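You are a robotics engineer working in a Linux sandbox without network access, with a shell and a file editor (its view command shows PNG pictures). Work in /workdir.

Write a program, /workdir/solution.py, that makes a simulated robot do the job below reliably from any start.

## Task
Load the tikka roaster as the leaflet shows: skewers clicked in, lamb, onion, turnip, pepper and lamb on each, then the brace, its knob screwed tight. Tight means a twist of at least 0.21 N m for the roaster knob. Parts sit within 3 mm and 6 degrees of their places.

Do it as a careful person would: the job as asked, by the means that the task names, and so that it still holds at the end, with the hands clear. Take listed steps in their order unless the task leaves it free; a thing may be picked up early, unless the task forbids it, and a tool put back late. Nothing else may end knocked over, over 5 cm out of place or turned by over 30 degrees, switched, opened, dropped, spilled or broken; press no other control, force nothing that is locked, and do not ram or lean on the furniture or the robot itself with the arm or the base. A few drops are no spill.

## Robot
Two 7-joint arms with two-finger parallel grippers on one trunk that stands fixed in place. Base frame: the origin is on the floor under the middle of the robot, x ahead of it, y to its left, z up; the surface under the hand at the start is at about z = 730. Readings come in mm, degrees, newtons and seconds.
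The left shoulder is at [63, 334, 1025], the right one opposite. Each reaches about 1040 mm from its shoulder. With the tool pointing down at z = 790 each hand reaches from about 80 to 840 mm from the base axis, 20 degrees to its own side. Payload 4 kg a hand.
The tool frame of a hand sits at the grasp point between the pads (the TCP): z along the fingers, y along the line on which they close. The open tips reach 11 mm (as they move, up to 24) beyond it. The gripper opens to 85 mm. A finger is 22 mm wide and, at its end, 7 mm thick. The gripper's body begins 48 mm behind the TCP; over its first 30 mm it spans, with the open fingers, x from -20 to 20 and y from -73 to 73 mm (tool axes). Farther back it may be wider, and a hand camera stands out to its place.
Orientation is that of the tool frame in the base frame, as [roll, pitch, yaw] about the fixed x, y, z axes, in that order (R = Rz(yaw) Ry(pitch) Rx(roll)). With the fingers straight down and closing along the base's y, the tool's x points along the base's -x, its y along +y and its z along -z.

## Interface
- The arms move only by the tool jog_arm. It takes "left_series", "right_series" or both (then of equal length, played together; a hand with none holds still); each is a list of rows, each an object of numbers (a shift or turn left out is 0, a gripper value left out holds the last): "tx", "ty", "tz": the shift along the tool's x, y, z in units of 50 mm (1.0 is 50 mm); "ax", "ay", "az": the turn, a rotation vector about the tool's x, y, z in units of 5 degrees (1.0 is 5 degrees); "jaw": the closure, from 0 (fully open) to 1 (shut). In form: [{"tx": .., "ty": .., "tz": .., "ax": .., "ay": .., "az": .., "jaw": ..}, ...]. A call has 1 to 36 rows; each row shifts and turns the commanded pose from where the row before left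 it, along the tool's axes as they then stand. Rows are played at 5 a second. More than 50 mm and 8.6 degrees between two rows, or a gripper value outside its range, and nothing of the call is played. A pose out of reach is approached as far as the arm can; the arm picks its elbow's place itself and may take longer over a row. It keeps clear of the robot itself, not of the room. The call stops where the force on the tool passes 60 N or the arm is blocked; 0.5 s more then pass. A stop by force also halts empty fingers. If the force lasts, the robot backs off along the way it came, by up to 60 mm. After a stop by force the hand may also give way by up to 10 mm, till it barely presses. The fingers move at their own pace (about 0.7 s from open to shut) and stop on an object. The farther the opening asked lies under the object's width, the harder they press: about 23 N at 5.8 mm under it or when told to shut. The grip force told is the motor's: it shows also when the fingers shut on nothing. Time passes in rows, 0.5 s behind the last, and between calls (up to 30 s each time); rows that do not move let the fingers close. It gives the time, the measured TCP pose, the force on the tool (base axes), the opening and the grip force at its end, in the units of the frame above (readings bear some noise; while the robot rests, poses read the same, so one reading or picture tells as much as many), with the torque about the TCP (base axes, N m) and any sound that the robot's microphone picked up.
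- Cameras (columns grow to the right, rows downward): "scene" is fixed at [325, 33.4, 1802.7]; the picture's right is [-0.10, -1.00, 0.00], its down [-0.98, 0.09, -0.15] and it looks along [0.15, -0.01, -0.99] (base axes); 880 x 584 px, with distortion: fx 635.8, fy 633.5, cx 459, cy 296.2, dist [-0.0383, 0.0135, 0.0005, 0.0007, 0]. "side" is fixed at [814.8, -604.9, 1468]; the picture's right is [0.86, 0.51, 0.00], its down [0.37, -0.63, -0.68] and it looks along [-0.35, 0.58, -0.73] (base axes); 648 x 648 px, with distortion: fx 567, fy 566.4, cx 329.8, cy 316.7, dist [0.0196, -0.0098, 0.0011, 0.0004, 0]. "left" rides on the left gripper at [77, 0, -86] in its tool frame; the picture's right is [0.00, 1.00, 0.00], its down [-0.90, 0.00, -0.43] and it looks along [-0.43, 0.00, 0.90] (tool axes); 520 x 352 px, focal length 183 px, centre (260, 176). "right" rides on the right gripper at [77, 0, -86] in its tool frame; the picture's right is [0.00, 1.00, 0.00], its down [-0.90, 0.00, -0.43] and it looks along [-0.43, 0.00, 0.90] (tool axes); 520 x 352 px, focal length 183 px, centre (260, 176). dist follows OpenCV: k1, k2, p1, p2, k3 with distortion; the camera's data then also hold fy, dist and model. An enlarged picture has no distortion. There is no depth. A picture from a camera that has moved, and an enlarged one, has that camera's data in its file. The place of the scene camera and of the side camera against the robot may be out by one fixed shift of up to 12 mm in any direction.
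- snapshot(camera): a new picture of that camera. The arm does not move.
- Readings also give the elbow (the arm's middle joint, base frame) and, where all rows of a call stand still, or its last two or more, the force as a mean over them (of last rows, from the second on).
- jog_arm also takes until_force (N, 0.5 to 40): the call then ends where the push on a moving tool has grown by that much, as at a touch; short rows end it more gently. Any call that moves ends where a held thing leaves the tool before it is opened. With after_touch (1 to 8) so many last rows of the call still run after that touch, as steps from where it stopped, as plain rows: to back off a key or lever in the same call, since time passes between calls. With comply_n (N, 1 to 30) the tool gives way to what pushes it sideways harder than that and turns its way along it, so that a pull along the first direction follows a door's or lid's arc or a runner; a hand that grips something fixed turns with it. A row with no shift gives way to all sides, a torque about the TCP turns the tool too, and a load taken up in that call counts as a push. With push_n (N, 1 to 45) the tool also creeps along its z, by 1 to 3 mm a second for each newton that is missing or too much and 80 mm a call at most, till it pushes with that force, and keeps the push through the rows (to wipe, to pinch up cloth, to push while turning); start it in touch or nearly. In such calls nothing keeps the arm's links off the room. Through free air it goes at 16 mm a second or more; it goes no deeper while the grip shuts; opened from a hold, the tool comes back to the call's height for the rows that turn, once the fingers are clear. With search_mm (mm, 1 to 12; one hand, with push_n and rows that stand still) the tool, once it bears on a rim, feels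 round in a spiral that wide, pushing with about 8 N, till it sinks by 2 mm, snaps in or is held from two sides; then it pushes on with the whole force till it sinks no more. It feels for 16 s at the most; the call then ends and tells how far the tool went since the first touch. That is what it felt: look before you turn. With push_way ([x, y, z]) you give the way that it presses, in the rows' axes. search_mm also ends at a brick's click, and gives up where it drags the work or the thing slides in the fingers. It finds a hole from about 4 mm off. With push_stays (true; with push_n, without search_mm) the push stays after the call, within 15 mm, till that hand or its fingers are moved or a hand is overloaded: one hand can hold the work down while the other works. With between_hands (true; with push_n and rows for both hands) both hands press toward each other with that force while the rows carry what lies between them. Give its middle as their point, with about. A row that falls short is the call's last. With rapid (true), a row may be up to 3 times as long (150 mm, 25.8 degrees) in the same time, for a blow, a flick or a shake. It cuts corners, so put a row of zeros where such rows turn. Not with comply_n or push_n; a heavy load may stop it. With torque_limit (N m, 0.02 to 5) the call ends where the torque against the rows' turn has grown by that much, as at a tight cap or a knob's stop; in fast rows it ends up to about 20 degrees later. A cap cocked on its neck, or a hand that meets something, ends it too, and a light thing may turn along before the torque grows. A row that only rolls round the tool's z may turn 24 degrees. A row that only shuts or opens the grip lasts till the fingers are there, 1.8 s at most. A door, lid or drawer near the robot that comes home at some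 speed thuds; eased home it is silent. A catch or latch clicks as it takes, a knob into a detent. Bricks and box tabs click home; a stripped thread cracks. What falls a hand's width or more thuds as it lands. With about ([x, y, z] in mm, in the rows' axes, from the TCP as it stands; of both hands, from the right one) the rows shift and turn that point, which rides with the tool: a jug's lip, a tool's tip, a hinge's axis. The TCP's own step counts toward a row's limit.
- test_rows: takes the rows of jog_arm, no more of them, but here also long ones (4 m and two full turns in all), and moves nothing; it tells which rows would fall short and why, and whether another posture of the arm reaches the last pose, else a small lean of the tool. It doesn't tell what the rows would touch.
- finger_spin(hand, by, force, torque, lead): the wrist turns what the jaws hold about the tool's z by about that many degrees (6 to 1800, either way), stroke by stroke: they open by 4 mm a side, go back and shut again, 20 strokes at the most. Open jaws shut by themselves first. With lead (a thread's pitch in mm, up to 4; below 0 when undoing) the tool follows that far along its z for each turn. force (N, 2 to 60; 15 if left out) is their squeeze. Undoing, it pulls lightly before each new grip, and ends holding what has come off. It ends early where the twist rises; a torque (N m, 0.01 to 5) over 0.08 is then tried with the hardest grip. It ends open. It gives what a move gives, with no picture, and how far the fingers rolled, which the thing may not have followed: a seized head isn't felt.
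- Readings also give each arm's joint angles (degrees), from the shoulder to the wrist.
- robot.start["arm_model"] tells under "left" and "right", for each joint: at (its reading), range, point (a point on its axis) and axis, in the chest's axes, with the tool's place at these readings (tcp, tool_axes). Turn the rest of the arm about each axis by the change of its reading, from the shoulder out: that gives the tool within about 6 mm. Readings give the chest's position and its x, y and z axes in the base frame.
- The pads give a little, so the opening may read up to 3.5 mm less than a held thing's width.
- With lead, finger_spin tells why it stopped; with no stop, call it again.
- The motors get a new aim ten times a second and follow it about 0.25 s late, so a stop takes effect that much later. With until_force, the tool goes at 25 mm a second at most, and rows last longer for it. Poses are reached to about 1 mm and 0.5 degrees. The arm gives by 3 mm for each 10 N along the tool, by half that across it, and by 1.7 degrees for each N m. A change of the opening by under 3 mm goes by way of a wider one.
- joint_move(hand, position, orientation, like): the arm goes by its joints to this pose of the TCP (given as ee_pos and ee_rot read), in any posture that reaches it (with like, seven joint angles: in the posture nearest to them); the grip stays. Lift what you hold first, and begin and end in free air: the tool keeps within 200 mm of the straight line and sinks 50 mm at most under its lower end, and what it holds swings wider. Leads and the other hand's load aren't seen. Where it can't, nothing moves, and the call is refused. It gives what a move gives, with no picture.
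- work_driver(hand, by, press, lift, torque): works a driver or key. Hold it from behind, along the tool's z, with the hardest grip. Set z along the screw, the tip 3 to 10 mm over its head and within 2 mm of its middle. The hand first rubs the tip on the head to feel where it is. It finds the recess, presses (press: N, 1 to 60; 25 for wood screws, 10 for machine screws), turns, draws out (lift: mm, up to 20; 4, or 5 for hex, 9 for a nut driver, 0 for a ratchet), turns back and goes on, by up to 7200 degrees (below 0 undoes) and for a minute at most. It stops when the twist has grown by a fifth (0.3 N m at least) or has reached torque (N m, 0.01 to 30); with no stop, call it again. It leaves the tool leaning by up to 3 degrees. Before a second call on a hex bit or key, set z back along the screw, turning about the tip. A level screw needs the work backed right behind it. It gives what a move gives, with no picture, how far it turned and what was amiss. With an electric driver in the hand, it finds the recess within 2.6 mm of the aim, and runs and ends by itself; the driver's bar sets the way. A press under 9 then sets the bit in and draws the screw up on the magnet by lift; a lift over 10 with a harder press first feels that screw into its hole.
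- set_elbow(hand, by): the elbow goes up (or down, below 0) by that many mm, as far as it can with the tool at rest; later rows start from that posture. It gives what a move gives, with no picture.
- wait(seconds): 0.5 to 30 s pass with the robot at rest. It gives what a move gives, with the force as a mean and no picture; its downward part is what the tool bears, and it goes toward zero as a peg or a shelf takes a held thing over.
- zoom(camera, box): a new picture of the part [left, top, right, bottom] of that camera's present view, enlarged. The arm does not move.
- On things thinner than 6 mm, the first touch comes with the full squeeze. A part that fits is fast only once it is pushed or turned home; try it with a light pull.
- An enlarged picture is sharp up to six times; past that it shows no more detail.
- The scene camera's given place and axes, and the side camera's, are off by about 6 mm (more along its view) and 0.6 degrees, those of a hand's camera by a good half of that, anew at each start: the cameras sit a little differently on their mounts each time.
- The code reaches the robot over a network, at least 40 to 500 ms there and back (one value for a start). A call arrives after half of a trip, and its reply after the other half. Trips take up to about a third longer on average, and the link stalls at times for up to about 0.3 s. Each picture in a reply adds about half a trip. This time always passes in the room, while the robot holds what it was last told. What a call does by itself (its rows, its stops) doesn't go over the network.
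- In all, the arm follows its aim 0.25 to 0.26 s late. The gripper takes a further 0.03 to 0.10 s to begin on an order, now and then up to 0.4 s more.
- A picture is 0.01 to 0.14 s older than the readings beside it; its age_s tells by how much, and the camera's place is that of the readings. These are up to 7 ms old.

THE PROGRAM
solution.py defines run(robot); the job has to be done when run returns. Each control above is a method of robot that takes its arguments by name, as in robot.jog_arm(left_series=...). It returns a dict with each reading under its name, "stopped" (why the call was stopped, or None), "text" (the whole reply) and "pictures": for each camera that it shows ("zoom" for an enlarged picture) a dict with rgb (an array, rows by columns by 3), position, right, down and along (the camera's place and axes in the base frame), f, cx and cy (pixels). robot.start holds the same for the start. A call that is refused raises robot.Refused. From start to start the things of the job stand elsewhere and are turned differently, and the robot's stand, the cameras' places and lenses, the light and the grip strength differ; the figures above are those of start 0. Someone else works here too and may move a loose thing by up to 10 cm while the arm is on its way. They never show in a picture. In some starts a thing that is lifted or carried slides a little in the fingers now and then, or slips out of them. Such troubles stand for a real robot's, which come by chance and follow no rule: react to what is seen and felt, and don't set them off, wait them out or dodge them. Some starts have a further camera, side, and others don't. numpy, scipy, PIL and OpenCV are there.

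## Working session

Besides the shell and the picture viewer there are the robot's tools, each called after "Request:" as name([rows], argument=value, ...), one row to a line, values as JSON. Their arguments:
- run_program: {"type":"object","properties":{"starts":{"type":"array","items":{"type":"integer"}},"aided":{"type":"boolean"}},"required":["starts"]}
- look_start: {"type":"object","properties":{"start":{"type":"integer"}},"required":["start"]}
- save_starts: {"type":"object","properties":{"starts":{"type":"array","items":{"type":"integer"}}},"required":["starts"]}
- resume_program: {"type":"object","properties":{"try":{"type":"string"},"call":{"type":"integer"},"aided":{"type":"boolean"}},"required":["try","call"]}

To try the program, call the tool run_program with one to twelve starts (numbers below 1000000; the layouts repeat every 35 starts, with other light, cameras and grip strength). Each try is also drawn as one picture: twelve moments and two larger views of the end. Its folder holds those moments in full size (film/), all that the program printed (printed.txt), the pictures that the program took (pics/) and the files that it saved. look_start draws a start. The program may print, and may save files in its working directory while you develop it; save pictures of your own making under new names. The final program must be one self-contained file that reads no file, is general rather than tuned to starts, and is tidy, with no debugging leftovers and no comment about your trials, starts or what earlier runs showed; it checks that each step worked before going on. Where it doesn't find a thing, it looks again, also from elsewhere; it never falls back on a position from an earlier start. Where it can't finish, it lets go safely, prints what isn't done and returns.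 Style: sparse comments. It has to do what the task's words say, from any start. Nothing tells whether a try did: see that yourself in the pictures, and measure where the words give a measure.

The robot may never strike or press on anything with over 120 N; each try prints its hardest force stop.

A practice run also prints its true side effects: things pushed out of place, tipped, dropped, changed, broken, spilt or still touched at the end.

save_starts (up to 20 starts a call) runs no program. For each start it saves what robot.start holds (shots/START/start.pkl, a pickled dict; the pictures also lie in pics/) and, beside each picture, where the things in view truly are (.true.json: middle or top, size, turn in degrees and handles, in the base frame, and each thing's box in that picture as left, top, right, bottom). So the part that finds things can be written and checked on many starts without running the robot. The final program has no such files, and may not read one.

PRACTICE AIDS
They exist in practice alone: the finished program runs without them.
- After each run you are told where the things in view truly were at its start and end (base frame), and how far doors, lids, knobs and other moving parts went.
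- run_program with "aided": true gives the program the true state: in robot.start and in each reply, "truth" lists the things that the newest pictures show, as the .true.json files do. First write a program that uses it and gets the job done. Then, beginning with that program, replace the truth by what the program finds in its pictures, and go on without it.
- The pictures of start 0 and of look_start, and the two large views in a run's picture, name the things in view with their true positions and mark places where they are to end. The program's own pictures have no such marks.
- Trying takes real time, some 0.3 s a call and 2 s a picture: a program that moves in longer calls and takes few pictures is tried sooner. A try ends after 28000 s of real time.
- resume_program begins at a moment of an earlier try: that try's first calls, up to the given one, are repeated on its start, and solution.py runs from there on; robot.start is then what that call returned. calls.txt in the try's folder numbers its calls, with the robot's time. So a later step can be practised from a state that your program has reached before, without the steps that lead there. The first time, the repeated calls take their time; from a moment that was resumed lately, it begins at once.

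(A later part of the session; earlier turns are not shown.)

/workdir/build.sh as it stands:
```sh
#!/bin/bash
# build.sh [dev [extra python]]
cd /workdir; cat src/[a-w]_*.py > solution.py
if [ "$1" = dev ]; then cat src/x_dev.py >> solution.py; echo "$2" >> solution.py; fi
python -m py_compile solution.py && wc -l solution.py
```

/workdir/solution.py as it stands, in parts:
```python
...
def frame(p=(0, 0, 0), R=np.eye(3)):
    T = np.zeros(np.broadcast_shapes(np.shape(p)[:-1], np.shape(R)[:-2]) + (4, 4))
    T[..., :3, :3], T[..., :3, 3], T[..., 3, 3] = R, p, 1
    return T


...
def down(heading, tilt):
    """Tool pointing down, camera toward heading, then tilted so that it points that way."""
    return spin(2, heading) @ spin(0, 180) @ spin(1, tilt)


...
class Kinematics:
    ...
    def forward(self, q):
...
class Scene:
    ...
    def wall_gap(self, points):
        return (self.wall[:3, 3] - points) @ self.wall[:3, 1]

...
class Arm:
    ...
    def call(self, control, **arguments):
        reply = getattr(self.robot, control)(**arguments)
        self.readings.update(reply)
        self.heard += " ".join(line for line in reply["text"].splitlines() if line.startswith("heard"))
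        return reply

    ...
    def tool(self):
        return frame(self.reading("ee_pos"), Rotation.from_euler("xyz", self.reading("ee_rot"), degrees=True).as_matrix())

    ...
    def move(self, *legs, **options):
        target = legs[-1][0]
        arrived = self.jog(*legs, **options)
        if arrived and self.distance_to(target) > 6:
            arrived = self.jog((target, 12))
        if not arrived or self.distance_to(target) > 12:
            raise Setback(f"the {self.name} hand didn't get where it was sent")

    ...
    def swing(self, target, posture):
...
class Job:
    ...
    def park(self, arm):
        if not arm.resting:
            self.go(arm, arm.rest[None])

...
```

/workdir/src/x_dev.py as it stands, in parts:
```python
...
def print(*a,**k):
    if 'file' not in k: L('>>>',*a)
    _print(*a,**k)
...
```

View /workdir/v/a.png

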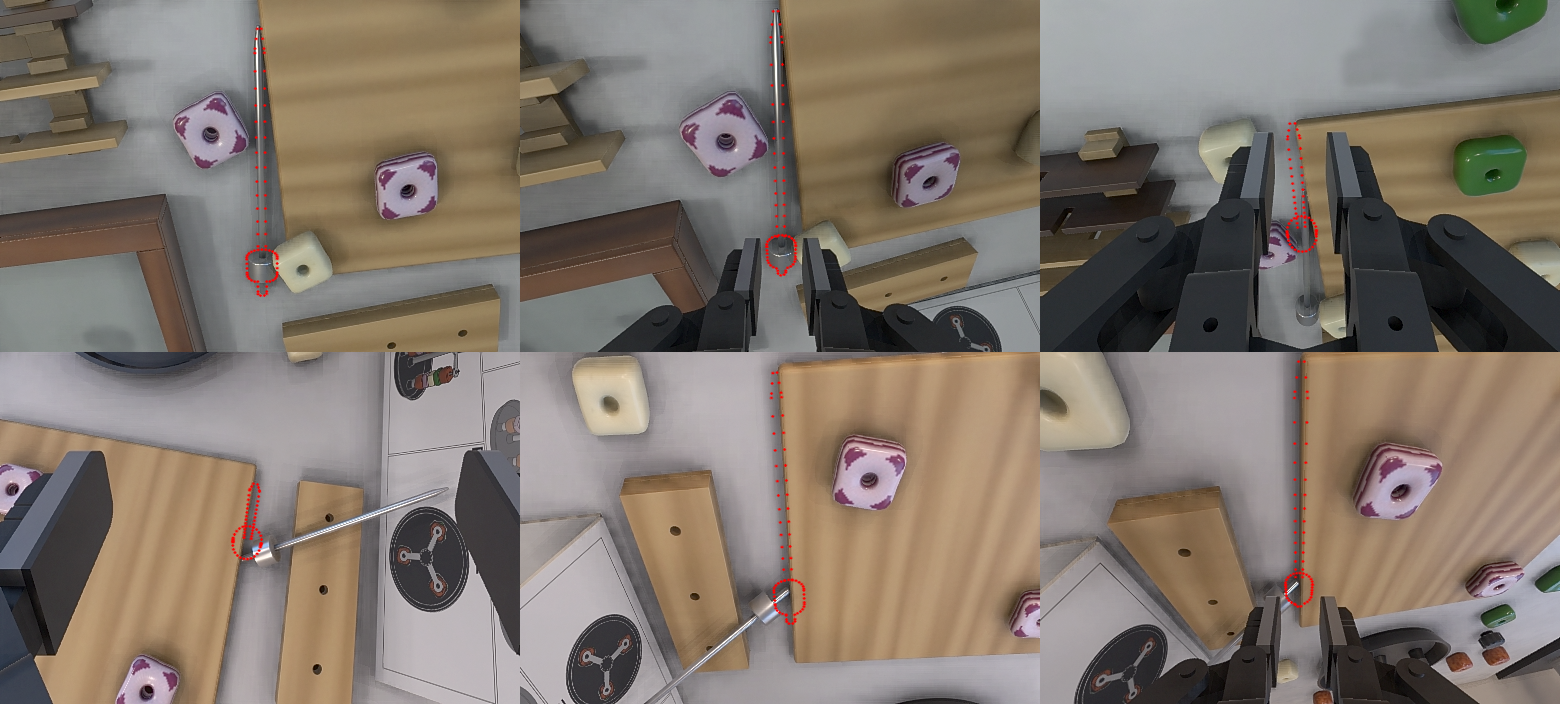

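```bash
cd /workdir; ./build.sh dev "LIMIT=2600"
```

```text
2534 solution.py
```

Request:
run_program(starts=[56,62,21,61], aided=true)

```text
start 56: the program ran to its end; ended at 1262 s after 670 calls; force stops 0; side effects: none; picture: runs/036_start56/film.png
truly, at the start (base frame, mm): roaster base middle [561.0, 73.0, 815.0], turned -91.0 degrees; pierced lamb piece middle [612.0, 242.0, 752.0], turned -167.0 degrees; pierced lamb piece middle [715.0, 410.0, 743.0], turned -39.0 degrees; pierced lamb piece middle [814.0, 360.0, 743.0], turned -59.0 degrees; pierced onion piece middle [711.0, 2.0, 738.0], turned 144.0 degrees; pierced onion piece middle [610.0, -189.0, 747.0], turned -12.0 degrees; pierced onion piece middle [543.0, -303.0, 738.0], turned 10.0 degrees; pierced turnip piece middle [620.0, -92.0, 749.0], turned -131.0 degrees; pierced turnip piece middle [339.0, -64.0, 740.0], turned -66.0 degrees; pierced turnip piece middle [385.0, 50.0, 740.0], turned -136.0 degrees; pierced pepper piece middle [402.0, -66.0, 737.0], turned -77.0 degrees; pierced pepper piece middle [403.0, 125.0, 737.0], turned 17.0 degrees; pierced pepper piece middle [497.0, -87.0, 746.0], turned -11.0 degrees; pierced lamb piece middle [426.0, -8.0, 743.0], turned 82.0 degrees; pierced lamb piece middle [362.0, 239.0, 743.0], turned 135.0 degrees; pierced lamb piece middle [485.0, 436.0, 743.0], turned 4.0 degrees
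truly, at the end (base frame, mm): roaster base middle [561.0, 73.0, 815.0], turned -91.0 degrees; pierced lamb piece middle [589.0, 121.0, 855.0], turned 178.0 degrees; pierced lamb piece middle [588.0, 24.0, 777.0], turned -47.0 degrees; pierced lamb piece middle [504.0, 74.0, 777.0], turned -76.0 degrees; pierced onion piece middle [589.0, 25.0, 798.0], turned 121.0 degrees; pierced onion piece middle [505.0, 73.0, 798.0], turned 15.0 degrees; pierced onion piece middle [590.0, 122.0, 798.0], turned 15.0 degrees; pierced turnip piece middle [505.0, 74.0, 816.0], turned -75.0 degrees; pierced turnip piece middle [590.0, 121.0, 816.0], turned -18.0 degrees; pierced turnip piece middle [588.0, 25.0, 816.0], turned -87.0 degrees; pierced pepper piece middle [588.0, 25.0, 834.0], turned -46.0 degrees; pierced pepper piece middle [506.0, 73.0, 834.0], turned 44.0 degrees; pierced pepper piece middle [590.0, 121.0, 834.0], turned 13.0 degrees; pierced lamb piece middle [505.0, 75.0, 855.0], turned 103.0 degrees; pierced lamb piece middle [588.0, 24.0, 855.0], turned 171.0 degrees; pierced lamb piece middle [590.0, 121.0, 777.0], turned -165.0 degrees

start 62: the program ran to its end; ended at 1286 s after 719 calls; force stops 0; side effects: none; picture: runs/036_start62/film.png
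truly, at the start (base frame, mm): roaster base middle [570.0, 80.0, 815.0], turned -90.0 degrees; pierced lamb piece middle [358.0, 279.0, 743.0], turned -174.0 degrees; pierced lamb piece middle [639.0, 341.0, 743.0], turned -4.0 degrees; pierced lamb piece middle [512.0, 438.0, 743.0], turned 178.0 degrees; pierced onion piece middle [637.0, -164.0, 747.0], turned -151.0 degrees; pierced onion piece middle [730.0, 37.0, 738.0], turned 62.0 degrees; pierced onion piece middle [472.0, -301.0, 738.0], turned -23.0 degrees; pierced turnip piece middle [724.0, -234.0, 740.0], turned 141.0 degrees; pierced turnip piece middle [416.0, -271.0, 740.0], turned 89.0 degrees; pierced turnip piece middle [862.0, -240.0, 740.0], turned 17.0 degrees; pierced pepper piece middle [497.0, -223.0, 746.0], turned 176.0 degrees; pierced pepper piece middle [390.0, 21.0, 737.0], turned -36.0 degrees; pierced pepper piece middle [373.0, 202.0, 737.0], turned 77.0 degrees; pierced lamb piece middle [388.0, 395.0, 743.0], turned 151.0 degrees; pierced lamb piece middle [470.0, 267.0, 752.0], turned 15.0 degrees; pierced lamb piece middle [644.0, 225.0, 747.0], turned 35.0 degrees
truly, at the end (base frame, mm): roaster base middle [569.0, 81.0, 815.0], turned -90.0 degrees; pierced lamb piece middle [513.0, 80.0, 855.0], turned 135.0 degrees; pierced lamb piece middle [599.0, 32.0, 855.0], turned -18.0 degrees; pierced lamb piece middle [513.0, 81.0, 777.0], turned 103.0 degrees; pierced onion piece middle [512.0, 80.0, 798.0], turned -104.0 degrees; pierced onion piece middle [597.0, 129.0, 798.0], turned 76.0 degrees; pierced onion piece middle [598.0, 32.0, 798.0], turned -74.0 degrees; pierced turnip piece middle [514.0, 80.0, 816.0], turned 164.0 degrees; pierced turnip piece middle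 [596.0, 129.0, 816.0], turned 77.0 degrees; pierced turnip piece middle [599.0, 32.0, 816.0], turned 61.0 degrees; pierced pepper piece middle [598.0, 33.0, 834.0], turned 179.0 degrees; pierced pepper piece middle [597.0, 128.0, 834.0], turned -1.0 degrees; pierced pepper piece middle [515.0, 80.0, 834.0], turned 14.0 degrees; pierced lamb piece middle [596.0, 130.0, 777.0], turned -74.0 degrees; pierced lamb piece middle [597.0, 130.0, 855.0], turned 16.0 degrees; pierced lamb piece middle [598.0, 33.0, 777.0], turned -149.0 degrees

start 21: the program ran to its end; ended at 1180 s after 676 calls; force stops 0; side effects: none; picture: runs/036_start21/film.png
truly, at the start (base frame, mm): roaster base middle [561.0, 73.0, 815.0], turned -91.0 degrees; pierced lamb piece middle [612.0, 242.0, 752.0], turned -167.0 degrees; pierced lamb piece middle [715.0, 410.0, 743.0], turned -39.0 degrees; pierced lamb piece middle [814.0, 359.0, 743.0], turned -59.0 degrees; pierced onion piece middle [711.0, 2.0, 738.0], turned 144.0 degrees; pierced onion piece middle [610.0, -189.0, 747.0], turned -12.0 degrees; pierced onion piece middle [543.0, -303.0, 738.0], turned 10.0 degrees; pierced turnip piece middle [620.0, -92.0, 749.0], turned -132.0 degrees; pierced turnip piece middle [339.0, -64.0, 740.0], turned -67.0 degrees; pierced turnip piece middle [385.0, 50.0, 740.0], turned -136.0 degrees; pierced pepper piece middle [402.0, -67.0, 737.0], turned -77.0 degrees; pierced pepper piece middle [403.0, 125.0, 737.0], turned 17.0 degrees; pierced pepper piece middle [497.0, -87.0, 746.0], turned -11.0 degrees; pierced lamb piece middle [426.0, -8.0, 743.0], turned 82.0 degrees; pierced lamb piece middle [362.0, 239.0, 743.0], turned 135.0 degrees; pierced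 lamb piece middle [485.0, 436.0, 743.0], turned 4.0 degrees
truly, at the end (base frame, mm): roaster base middle [561.0, 73.0, 815.0], turned -91.0 degrees; pierced lamb piece middle [590.0, 121.0, 855.0], turned 179.0 degrees; pierced lamb piece middle [590.0, 24.0, 777.0], turned -47.0 degrees; pierced lamb piece middle [590.0, 121.0, 777.0], turned -167.0 degrees; pierced onion piece middle [588.0, 25.0, 798.0], turned 118.0 degrees; pierced onion piece middle [504.0, 75.0, 798.0], turned 14.0 degrees; pierced onion piece middle [591.0, 122.0, 798.0], turned 15.0 degrees; pierced turnip piece middle [504.0, 74.0, 816.0], turned -79.0 degrees; pierced turnip piece middle [589.0, 122.0, 816.0], turned -18.0 degrees; pierced turnip piece middle [589.0, 24.0, 816.0], turned -89.0 degrees; pierced pepper piece middle [590.0, 24.0, 834.0], turned -44.0 degrees; pierced pepper piece middle [505.0, 75.0, 834.0], turned 44.0 degrees; pierced pepper piece middle [590.0, 121.0, 834.0], turned 12.0 degrees; pierced lamb piece middle [589.0, 24.0, 855.0], turned 104.0 degrees; pierced lamb piece middle [505.0, 73.0, 855.0], turned -161.0 degrees; pierced lamb piece middle [506.0, 74.0, 777.0], turned -60.0 degrees

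start 61: the program ran to its end; ended at 1420 s after 689 calls; force stops 0; side effects: none; picture: runs/036_start61/film.png
truly, at the start (base frame, mm): roaster base middle [545.0, 83.0, 815.0], turned 84.0 degrees; pierced lamb piece middle [732.0, 444.0, 743.0], turned -56.0 degrees; pierced lamb piece middle [309.0, 172.0, 743.0], turned -73.0 degrees; pierced lamb piece middle [510.0, 243.0, 752.0], turned 168.0 degrees; pierced onion piece middle [378.0, -5.0, 738.0], turned -3.0 degrees; pierced onion piece middle [711.0, 110.0, 738.0], turned 87.0 degrees; pierced onion piece middle [389.0, -85.0, 738.0], turned -44.0 degrees; pierced turnip piece middle [880.0, -254.0, 740.0], turned -108.0 degrees; pierced turnip piece middle [385.0, 60.0, 740.0], turned 24.0 degrees; pierced turnip piece middle [705.0, -10.0, 740.0], turned 15.0 degrees; pierced pepper piece middle [497.0, -223.0, 746.0], turned 176.0 degrees; pierced pepper piece middle [555.0, -297.0, 737.0], turned 69.0 degrees; pierced pepper piece middle [408.0, -163.0, 737.0], turned -76.0 degrees; pierced lamb piece middle [573.0, 443.0, 743.0], turned -177.0 degrees; pierced lamb piece middle [577.0, 300.0, 752.0], turned 83.0 degrees; pierced lamb piece middle [331.0, 305.0, 743.0], turned -46.0 degrees
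truly, at the end (base frame, mm): roaster base middle [545.0, 83.0, 815.0], turned 84.0 degrees; pierced lamb piece middle [522.0, 134.0, 777.0], turned -87.0 degrees; pierced lamb piece middle [522.0, 134.0, 855.0], turned -80.0 degrees; pierced lamb piece middle [511.0, 37.0, 855.0], turned 131.0 degrees; pierced onion piece middle [512.0, 36.0, 798.0], turned 25.0 degrees; pierced onion piece middle [601.0, 77.0, 798.0], turned 98.0 degrees; pierced onion piece middle [522.0, 134.0, 798.0], turned 11.0 degrees; pierced turnip piece middle [601.0, 76.0, 816.0], turned -81.0 degrees; pierced turnip piece middle [520.0, 134.0, 816.0], turned 28.0 degrees; pierced turnip piece middle [513.0, 37.0, 816.0], turned 12.0 degrees; pierced pepper piece middle [512.0, 38.0, 834.0], turned -103.0 degrees; pierced pepper piece middle [600.0, 77.0, 834.0], turned 99.0 degrees; pierced pepper piece middle [520.0, 134.0, 834.0], turned 10.0 degrees; pierced lamb piece middle [512.0, 37.0, 777.0], turned 113.0 degrees; pierced lamb piece middle [601.0, 77.0, 777.0], turned 21.0 degrees; pierced lamb piece middle [599.0, 77.0, 855.0], turned -157.0 degrees
```

```bash
cd /workdir; cp dev/solution_032_clean.py solution.py; for d in runs/036_*; do echo "$d $(grep -c REFUSED $d/log.txt) refused, $(grep -c blocked $d/log.txt) blocked"; grep "ELBOW\|>>>\|CRASH" $d/log.txt | cut -c1-150; done
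```

```text
runs/036_start21 0 refused, 0 blocked
1179.9  676 >>> The roaster is loaded and its knob is tight.
runs/036_start56 0 refused, 0 blocked
1261.8  670 >>> The roaster is loaded and its knob is tight.
runs/036_start61 0 refused, 0 blocked
1420.0  689 >>> The roaster is loaded and its knob is tight.
runs/036_start62 7 refused, 0 blocked
 124.4   70 >>> The skewer didn't go in; looking again.
1286.4  712 >>> The roaster is loaded and its knob is tight.
```

```bash
cd /workdir; grep -n -B2 -A1 "REFUSED" runs/036_start62/log.txt | cut -c1-215 | head -34; grep "enter skewer\|follow skewer" runs/036_start62/log.txt | cut -c1-150
cat src/[a-w]_*.py > solution.py; cat >> solution.py <<'E'

def run(robot):
    np.set_printoptions(suppress=True,precision=0,linewidth=200)
    job=Job(robot); arm=job.arms[1]; K=arm.kinematics; job.scene.wall=frame([640,492,730]); call=arm.call
    def logged(c,**k):
        r=call(c,**k); print(' ',c,len(k.get('left_series',[])),'gap %.0f'%arm.wall_gap(K.forward(arm.joints)[0]),arm.tool[:3,3],r['stopped']); return r
    job.park(job.arms[0]); arm.call=logged
    q=np.array([9,47,-30,58,10,57,29.]); arm.swing(K.forward(q)[2],q)
    for p in ([534,174,974],[486,162,976],[582,186,978],[582,300,978],[582,100,978]):
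        print('to',p)
        try: arm.move((frame(p,down(-75,25)),40))
        except Setback as e: print('SETBACK',e)
    job.park(arm)
E
```

```text
118- 389.2  228   at grip off [ 0.4 -0.4  0.3]
119- 390.8  229   grasp lamb w 31.5 F 10.8 force [-0.3 -0.6  1.7]
120: 393.3  230 REFUSED joint_move it found no way there; nothing moved {'position': array([538., 199., 977.]), 'like': array([ 25.,  28.,  40.,  97., -52.,  69., 110.])} [  28.7   31.2   42.8   93.2   -0.9   85.8 -
121- 393.3  230   route [0.3, 0.2] end 0.0 [  29.   31.   43.   93.   -1.   86. -137.] [ -2.  24.   0.  97. -35.  57.  96.] 0.3s
--
247- 767.4  480   at grip off [-0.5 -0.5  0.6]
248- 768.9  481   grasp pepper w 34.4 F 12.6 force [ 0.5 -0.3  0.1]
249: 772.1  482 REFUSED joint_move it found no way there; nothing moved {'position': array([405.,  37., 977.]), 'like': array([  41.,   18.,  -29.,  116.,   69.,   43., -104.])} [ 20.8  12.9 -20.3 123.7 119.  -22.  
250- 772.1  482   route [1.5, 0.2] end 0.1 [ 21.  13. -20. 124. 119. -22. -88.] [  41.   18.  -29.  116.   69.   43. -104.] 0.2s
251: 772.1  482 REFUSED joint_move it found no way there; nothing moved {'position': array([ 560.,  -80., 1100.]), 'like': array([-22.,  31., -73.,  81.,  32.,  64.,  -5.])} [ 20.8  12.9 -20.3 123.7 119.  -22.  -88.
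252: 774.5  483 REFUSED joint_move it found no way there; nothing moved {'position': array([405.,  37., 977.]), 'like': array([  41.,   18.,  -29.,  116.,   69.,   43., -104.])} [  9.9   9.9  -6.8 102.1 137.8 -54.6 
253- 774.5  483   route [2.0, 1.1] end 0.1 [ 10.  10.  -7. 102. 138. -55. -98.] [  41.   18.  -29.  116.   69.   43. -104.] 0.3s
254- 781.5  485   swing r [ 420.  -80. 1100.] h45 t25 dq 107 off 8 dt 7.0
255: 781.5  485 REFUSED joint_move it found no way there; nothing moved {'position': array([405.,  37., 977.]), 'like': array([  41.,   18.,  -29.,  116.,   69.,   43., -104.])} [ 111.2   21.3  108.   103.   140.8  
256- 783.1  486   route [0.1, 1.1] end 0.1 [  83.   15.   91.   86.  145.  -79. -127.] [  41.   18.  -29.  116.   69.   43. -104.] 0.2s
257- 786.1  488   swing r [ 420.  -80. 1100.] h45 t25 dq 25 off 8 dt 3.0
258: 786.1  488 REFUSED joint_move it found no way there; nothing moved {'position': array([405.,  37., 977.]), 'like': array([  41.,   18.,  -29.,  116.,   69.,   43., -104.])} [ 111.2   21.1  107.8  103.   141.   
259- 786.1  488   route [0.0, 1.1] end 0.1 [ 111.   21.  108.  103.  141.  -67. -130.] [  41.   18.  -29.  116.   69.   43. -104.] 0.3s
260- 788.0  490   swing r [ 420.  -80. 1100.] h45 t25 dq 8 off 8 dt 1.9
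261: 788.0  490 REFUSED joint_move it found no way there; nothing moved {'position': array([405.,  37., 977.]), 'like': array([  41.,   18.,  -29.,  116.,   69.,   43., -104.])} [ 111.3   21.1  107.8  103.   141.   
262- 793.2  493   follow pepper 1  d [0. 0. 0.] turn [0. 0. 0.] [0.89] err [-0.4 -0.5 -0.3] tilt 0 pic 129
 124.4   70   enter skewer False r [597.1 127.6 868.7] h45 t20 want 0 got 22.1 side [-0.1  0.1] [-0.6 -0.1] F [ 0.  -0.1 -0.3] sq 41
 142.7   80   follow skewer 2 SLID d [-6.9 -0.  20.1] turn [-0.  -0.2  0. ] []  pic 27
 164.6   90   enter skewer True r [596.7 127.8 889.9] h45 t20 want 0 got 2.2 side [-0.  -0.3] [-0.8  0. ] F [ 0.4 -0.5  0.6] sq 41
 213.8  120   enter skewer True r [511.1  77.5 867.8] h45 t20 want 0 got 0.2 side [ 0.3 -0.1] [-0.5 -0.2] F [0.  0.4 0.1] sq 41
 258.3  147   enter skewer True r [597.2  30.6 868.1] h75 t20 want 0 got 0.2 side [-0.2 -0.5] [ 0.1 -0.1] F [-0.3 -0.1  0.5] sq 41
```

Request:
run_program(starts=[21], aided=true)

```text
start 21: the program ran to its end; ended at 36 s after 14 calls; force stops 0; side effects: none; picture: runs/037_start21/film.png
truly, at the start (base frame, mm): roaster base middle [561.0, 73.0, 815.0], turned -91.0 degrees; pierced lamb piece middle [612.0, 242.0, 752.0], turned -167.0 degrees; pierced lamb piece middle [715.0, 410.0, 743.0], turned -39.0 degrees; pierced lamb piece middle [814.0, 359.0, 743.0], turned -59.0 degrees; pierced onion piece middle [711.0, 2.0, 738.0], turned 144.0 degrees; pierced onion piece middle [610.0, -189.0, 747.0], turned -12.0 degrees; pierced onion piece middle [543.0, -303.0, 738.0], turned 10.0 degrees; pierced turnip piece middle [620.0, -92.0, 749.0], turned -132.0 degrees; pierced turnip piece middle [339.0, -64.0, 740.0], turned -67.0 degrees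; pierced turnip piece middle [385.0, 50.0, 740.0], turned -136.0 degrees; pierced pepper piece middle [402.0, -67.0, 737.0], turned -77.0 degrees; pierced pepper piece middle [403.0, 125.0, 737.0], turned 17.0 degrees; pierced pepper piece middle [497.0, -87.0, 746.0], turned -11.0 degrees; pierced lamb piece middle [426.0, -8.0, 743.0], turned 82.0 degrees; pierced lamb piece middle [362.0, 239.0, 743.0], turned 135.0 degrees; pierced lamb piece middle [485.0, 436.0, 743.0], turned 4.0 degrees
truly, at the end (base frame, mm): roaster base middle [561.0, 73.0, 815.0], turned -91.0 degrees; pierced lamb piece middle [612.0, 242.0, 752.0], turned -167.0 degrees; pierced lamb piece middle [715.0, 410.0, 743.0], turned -39.0 degrees; pierced lamb piece middle [814.0, 359.0, 743.0], turned -59.0 degrees; pierced onion piece middle [711.0, 2.0, 738.0], turned 144.0 degrees; pierced onion piece middle [610.0, -189.0, 747.0], turned -12.0 degrees; pierced onion piece middle [543.0, -303.0, 738.0], turned 10.0 degrees; pierced turnip piece middle [620.0, -92.0, 749.0], turned -132.0 degrees; pierced turnip piece middle [339.0, -64.0, 740.0], turned -67.0 degrees; pierced turnip piece middle [385.0, 50.0, 740.0], turned -136.0 degrees; pierced pepper piece middle [402.0, -67.0, 737.0], turned -77.0 degrees; pierced pepper piece middle [403.0, 125.0, 737.0], turned 17.0 degrees; pierced pepper piece middle [497.0, -87.0, 746.0], turned -11.0 degrees; pierced lamb piece middle [426.0, -8.0, 743.0], turned 82.0 degrees; pierced lamb piece middle [362.0, 239.0, 743.0], turned 135.0 degrees; pierced lamb piece middle [485.0, 436.0, 743.0], turned 4.0 degrees
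  joint_move 0 gap 213 [689.  -6. 977.] None
  jog_arm 1 gap 213 [689.  -6. 977.] None
to [534, 174, 974]
  jog_arm 4 gap 105 [585. 114. 974.] None
  set_elbow 0 gap 154 [585. 113. 974.] None
  jog_arm 3 gap 119 [533. 174. 973.] None
to [486, 162, 976]
  jog_arm 3 gap 126 [487. 162. 977.] None
to [582, 186, 978]
  jog_arm 4 gap 114 [583. 186. 978.] None
to [582, 300, 978]
  set_elbow 0 gap 147 [582. 186. 978.] None
  jog_arm 4 gap 101 [583. 300. 978.] None
to [582, 100, 978]
  jog_arm 7 gap 182 [580.  99. 977.] None
  joint_move 0 gap 302 [ 350.  320. 1010.] None
  jog_arm 1 gap 302 [ 350.  320. 1010.] None
```

```bash
cd /workdir; cp dev/solution_032_clean.py solution.py
```

```text
(no output)
```

```bash
cd /workdir; ./build.sh; awk 'length>125' solution.py; cp solution.py dev/solution_038_clean.py; rm -rf dev/src_038; cp -r src dev/src_038; python -m pyflakes solution.py 2>&1 | head; grep -n -i "open(\|pickle\|truth\|import \|start [0-9]\|trial\|debug" solution.py; diff dev/solution_032_clean.py solution.py | grep -c '^[<>]'
```

```text
2358 solution.py
python3.13: No module named pyflakes
5:import warnings
6:from itertools import accumulate, combinations, product
8:import cv2
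9:import numpy as np
10:from scipy.optimize import least_squares
11:from scipy.spatial import cKDTree
12:from scipy.spatial.transform import Rotation
77
```

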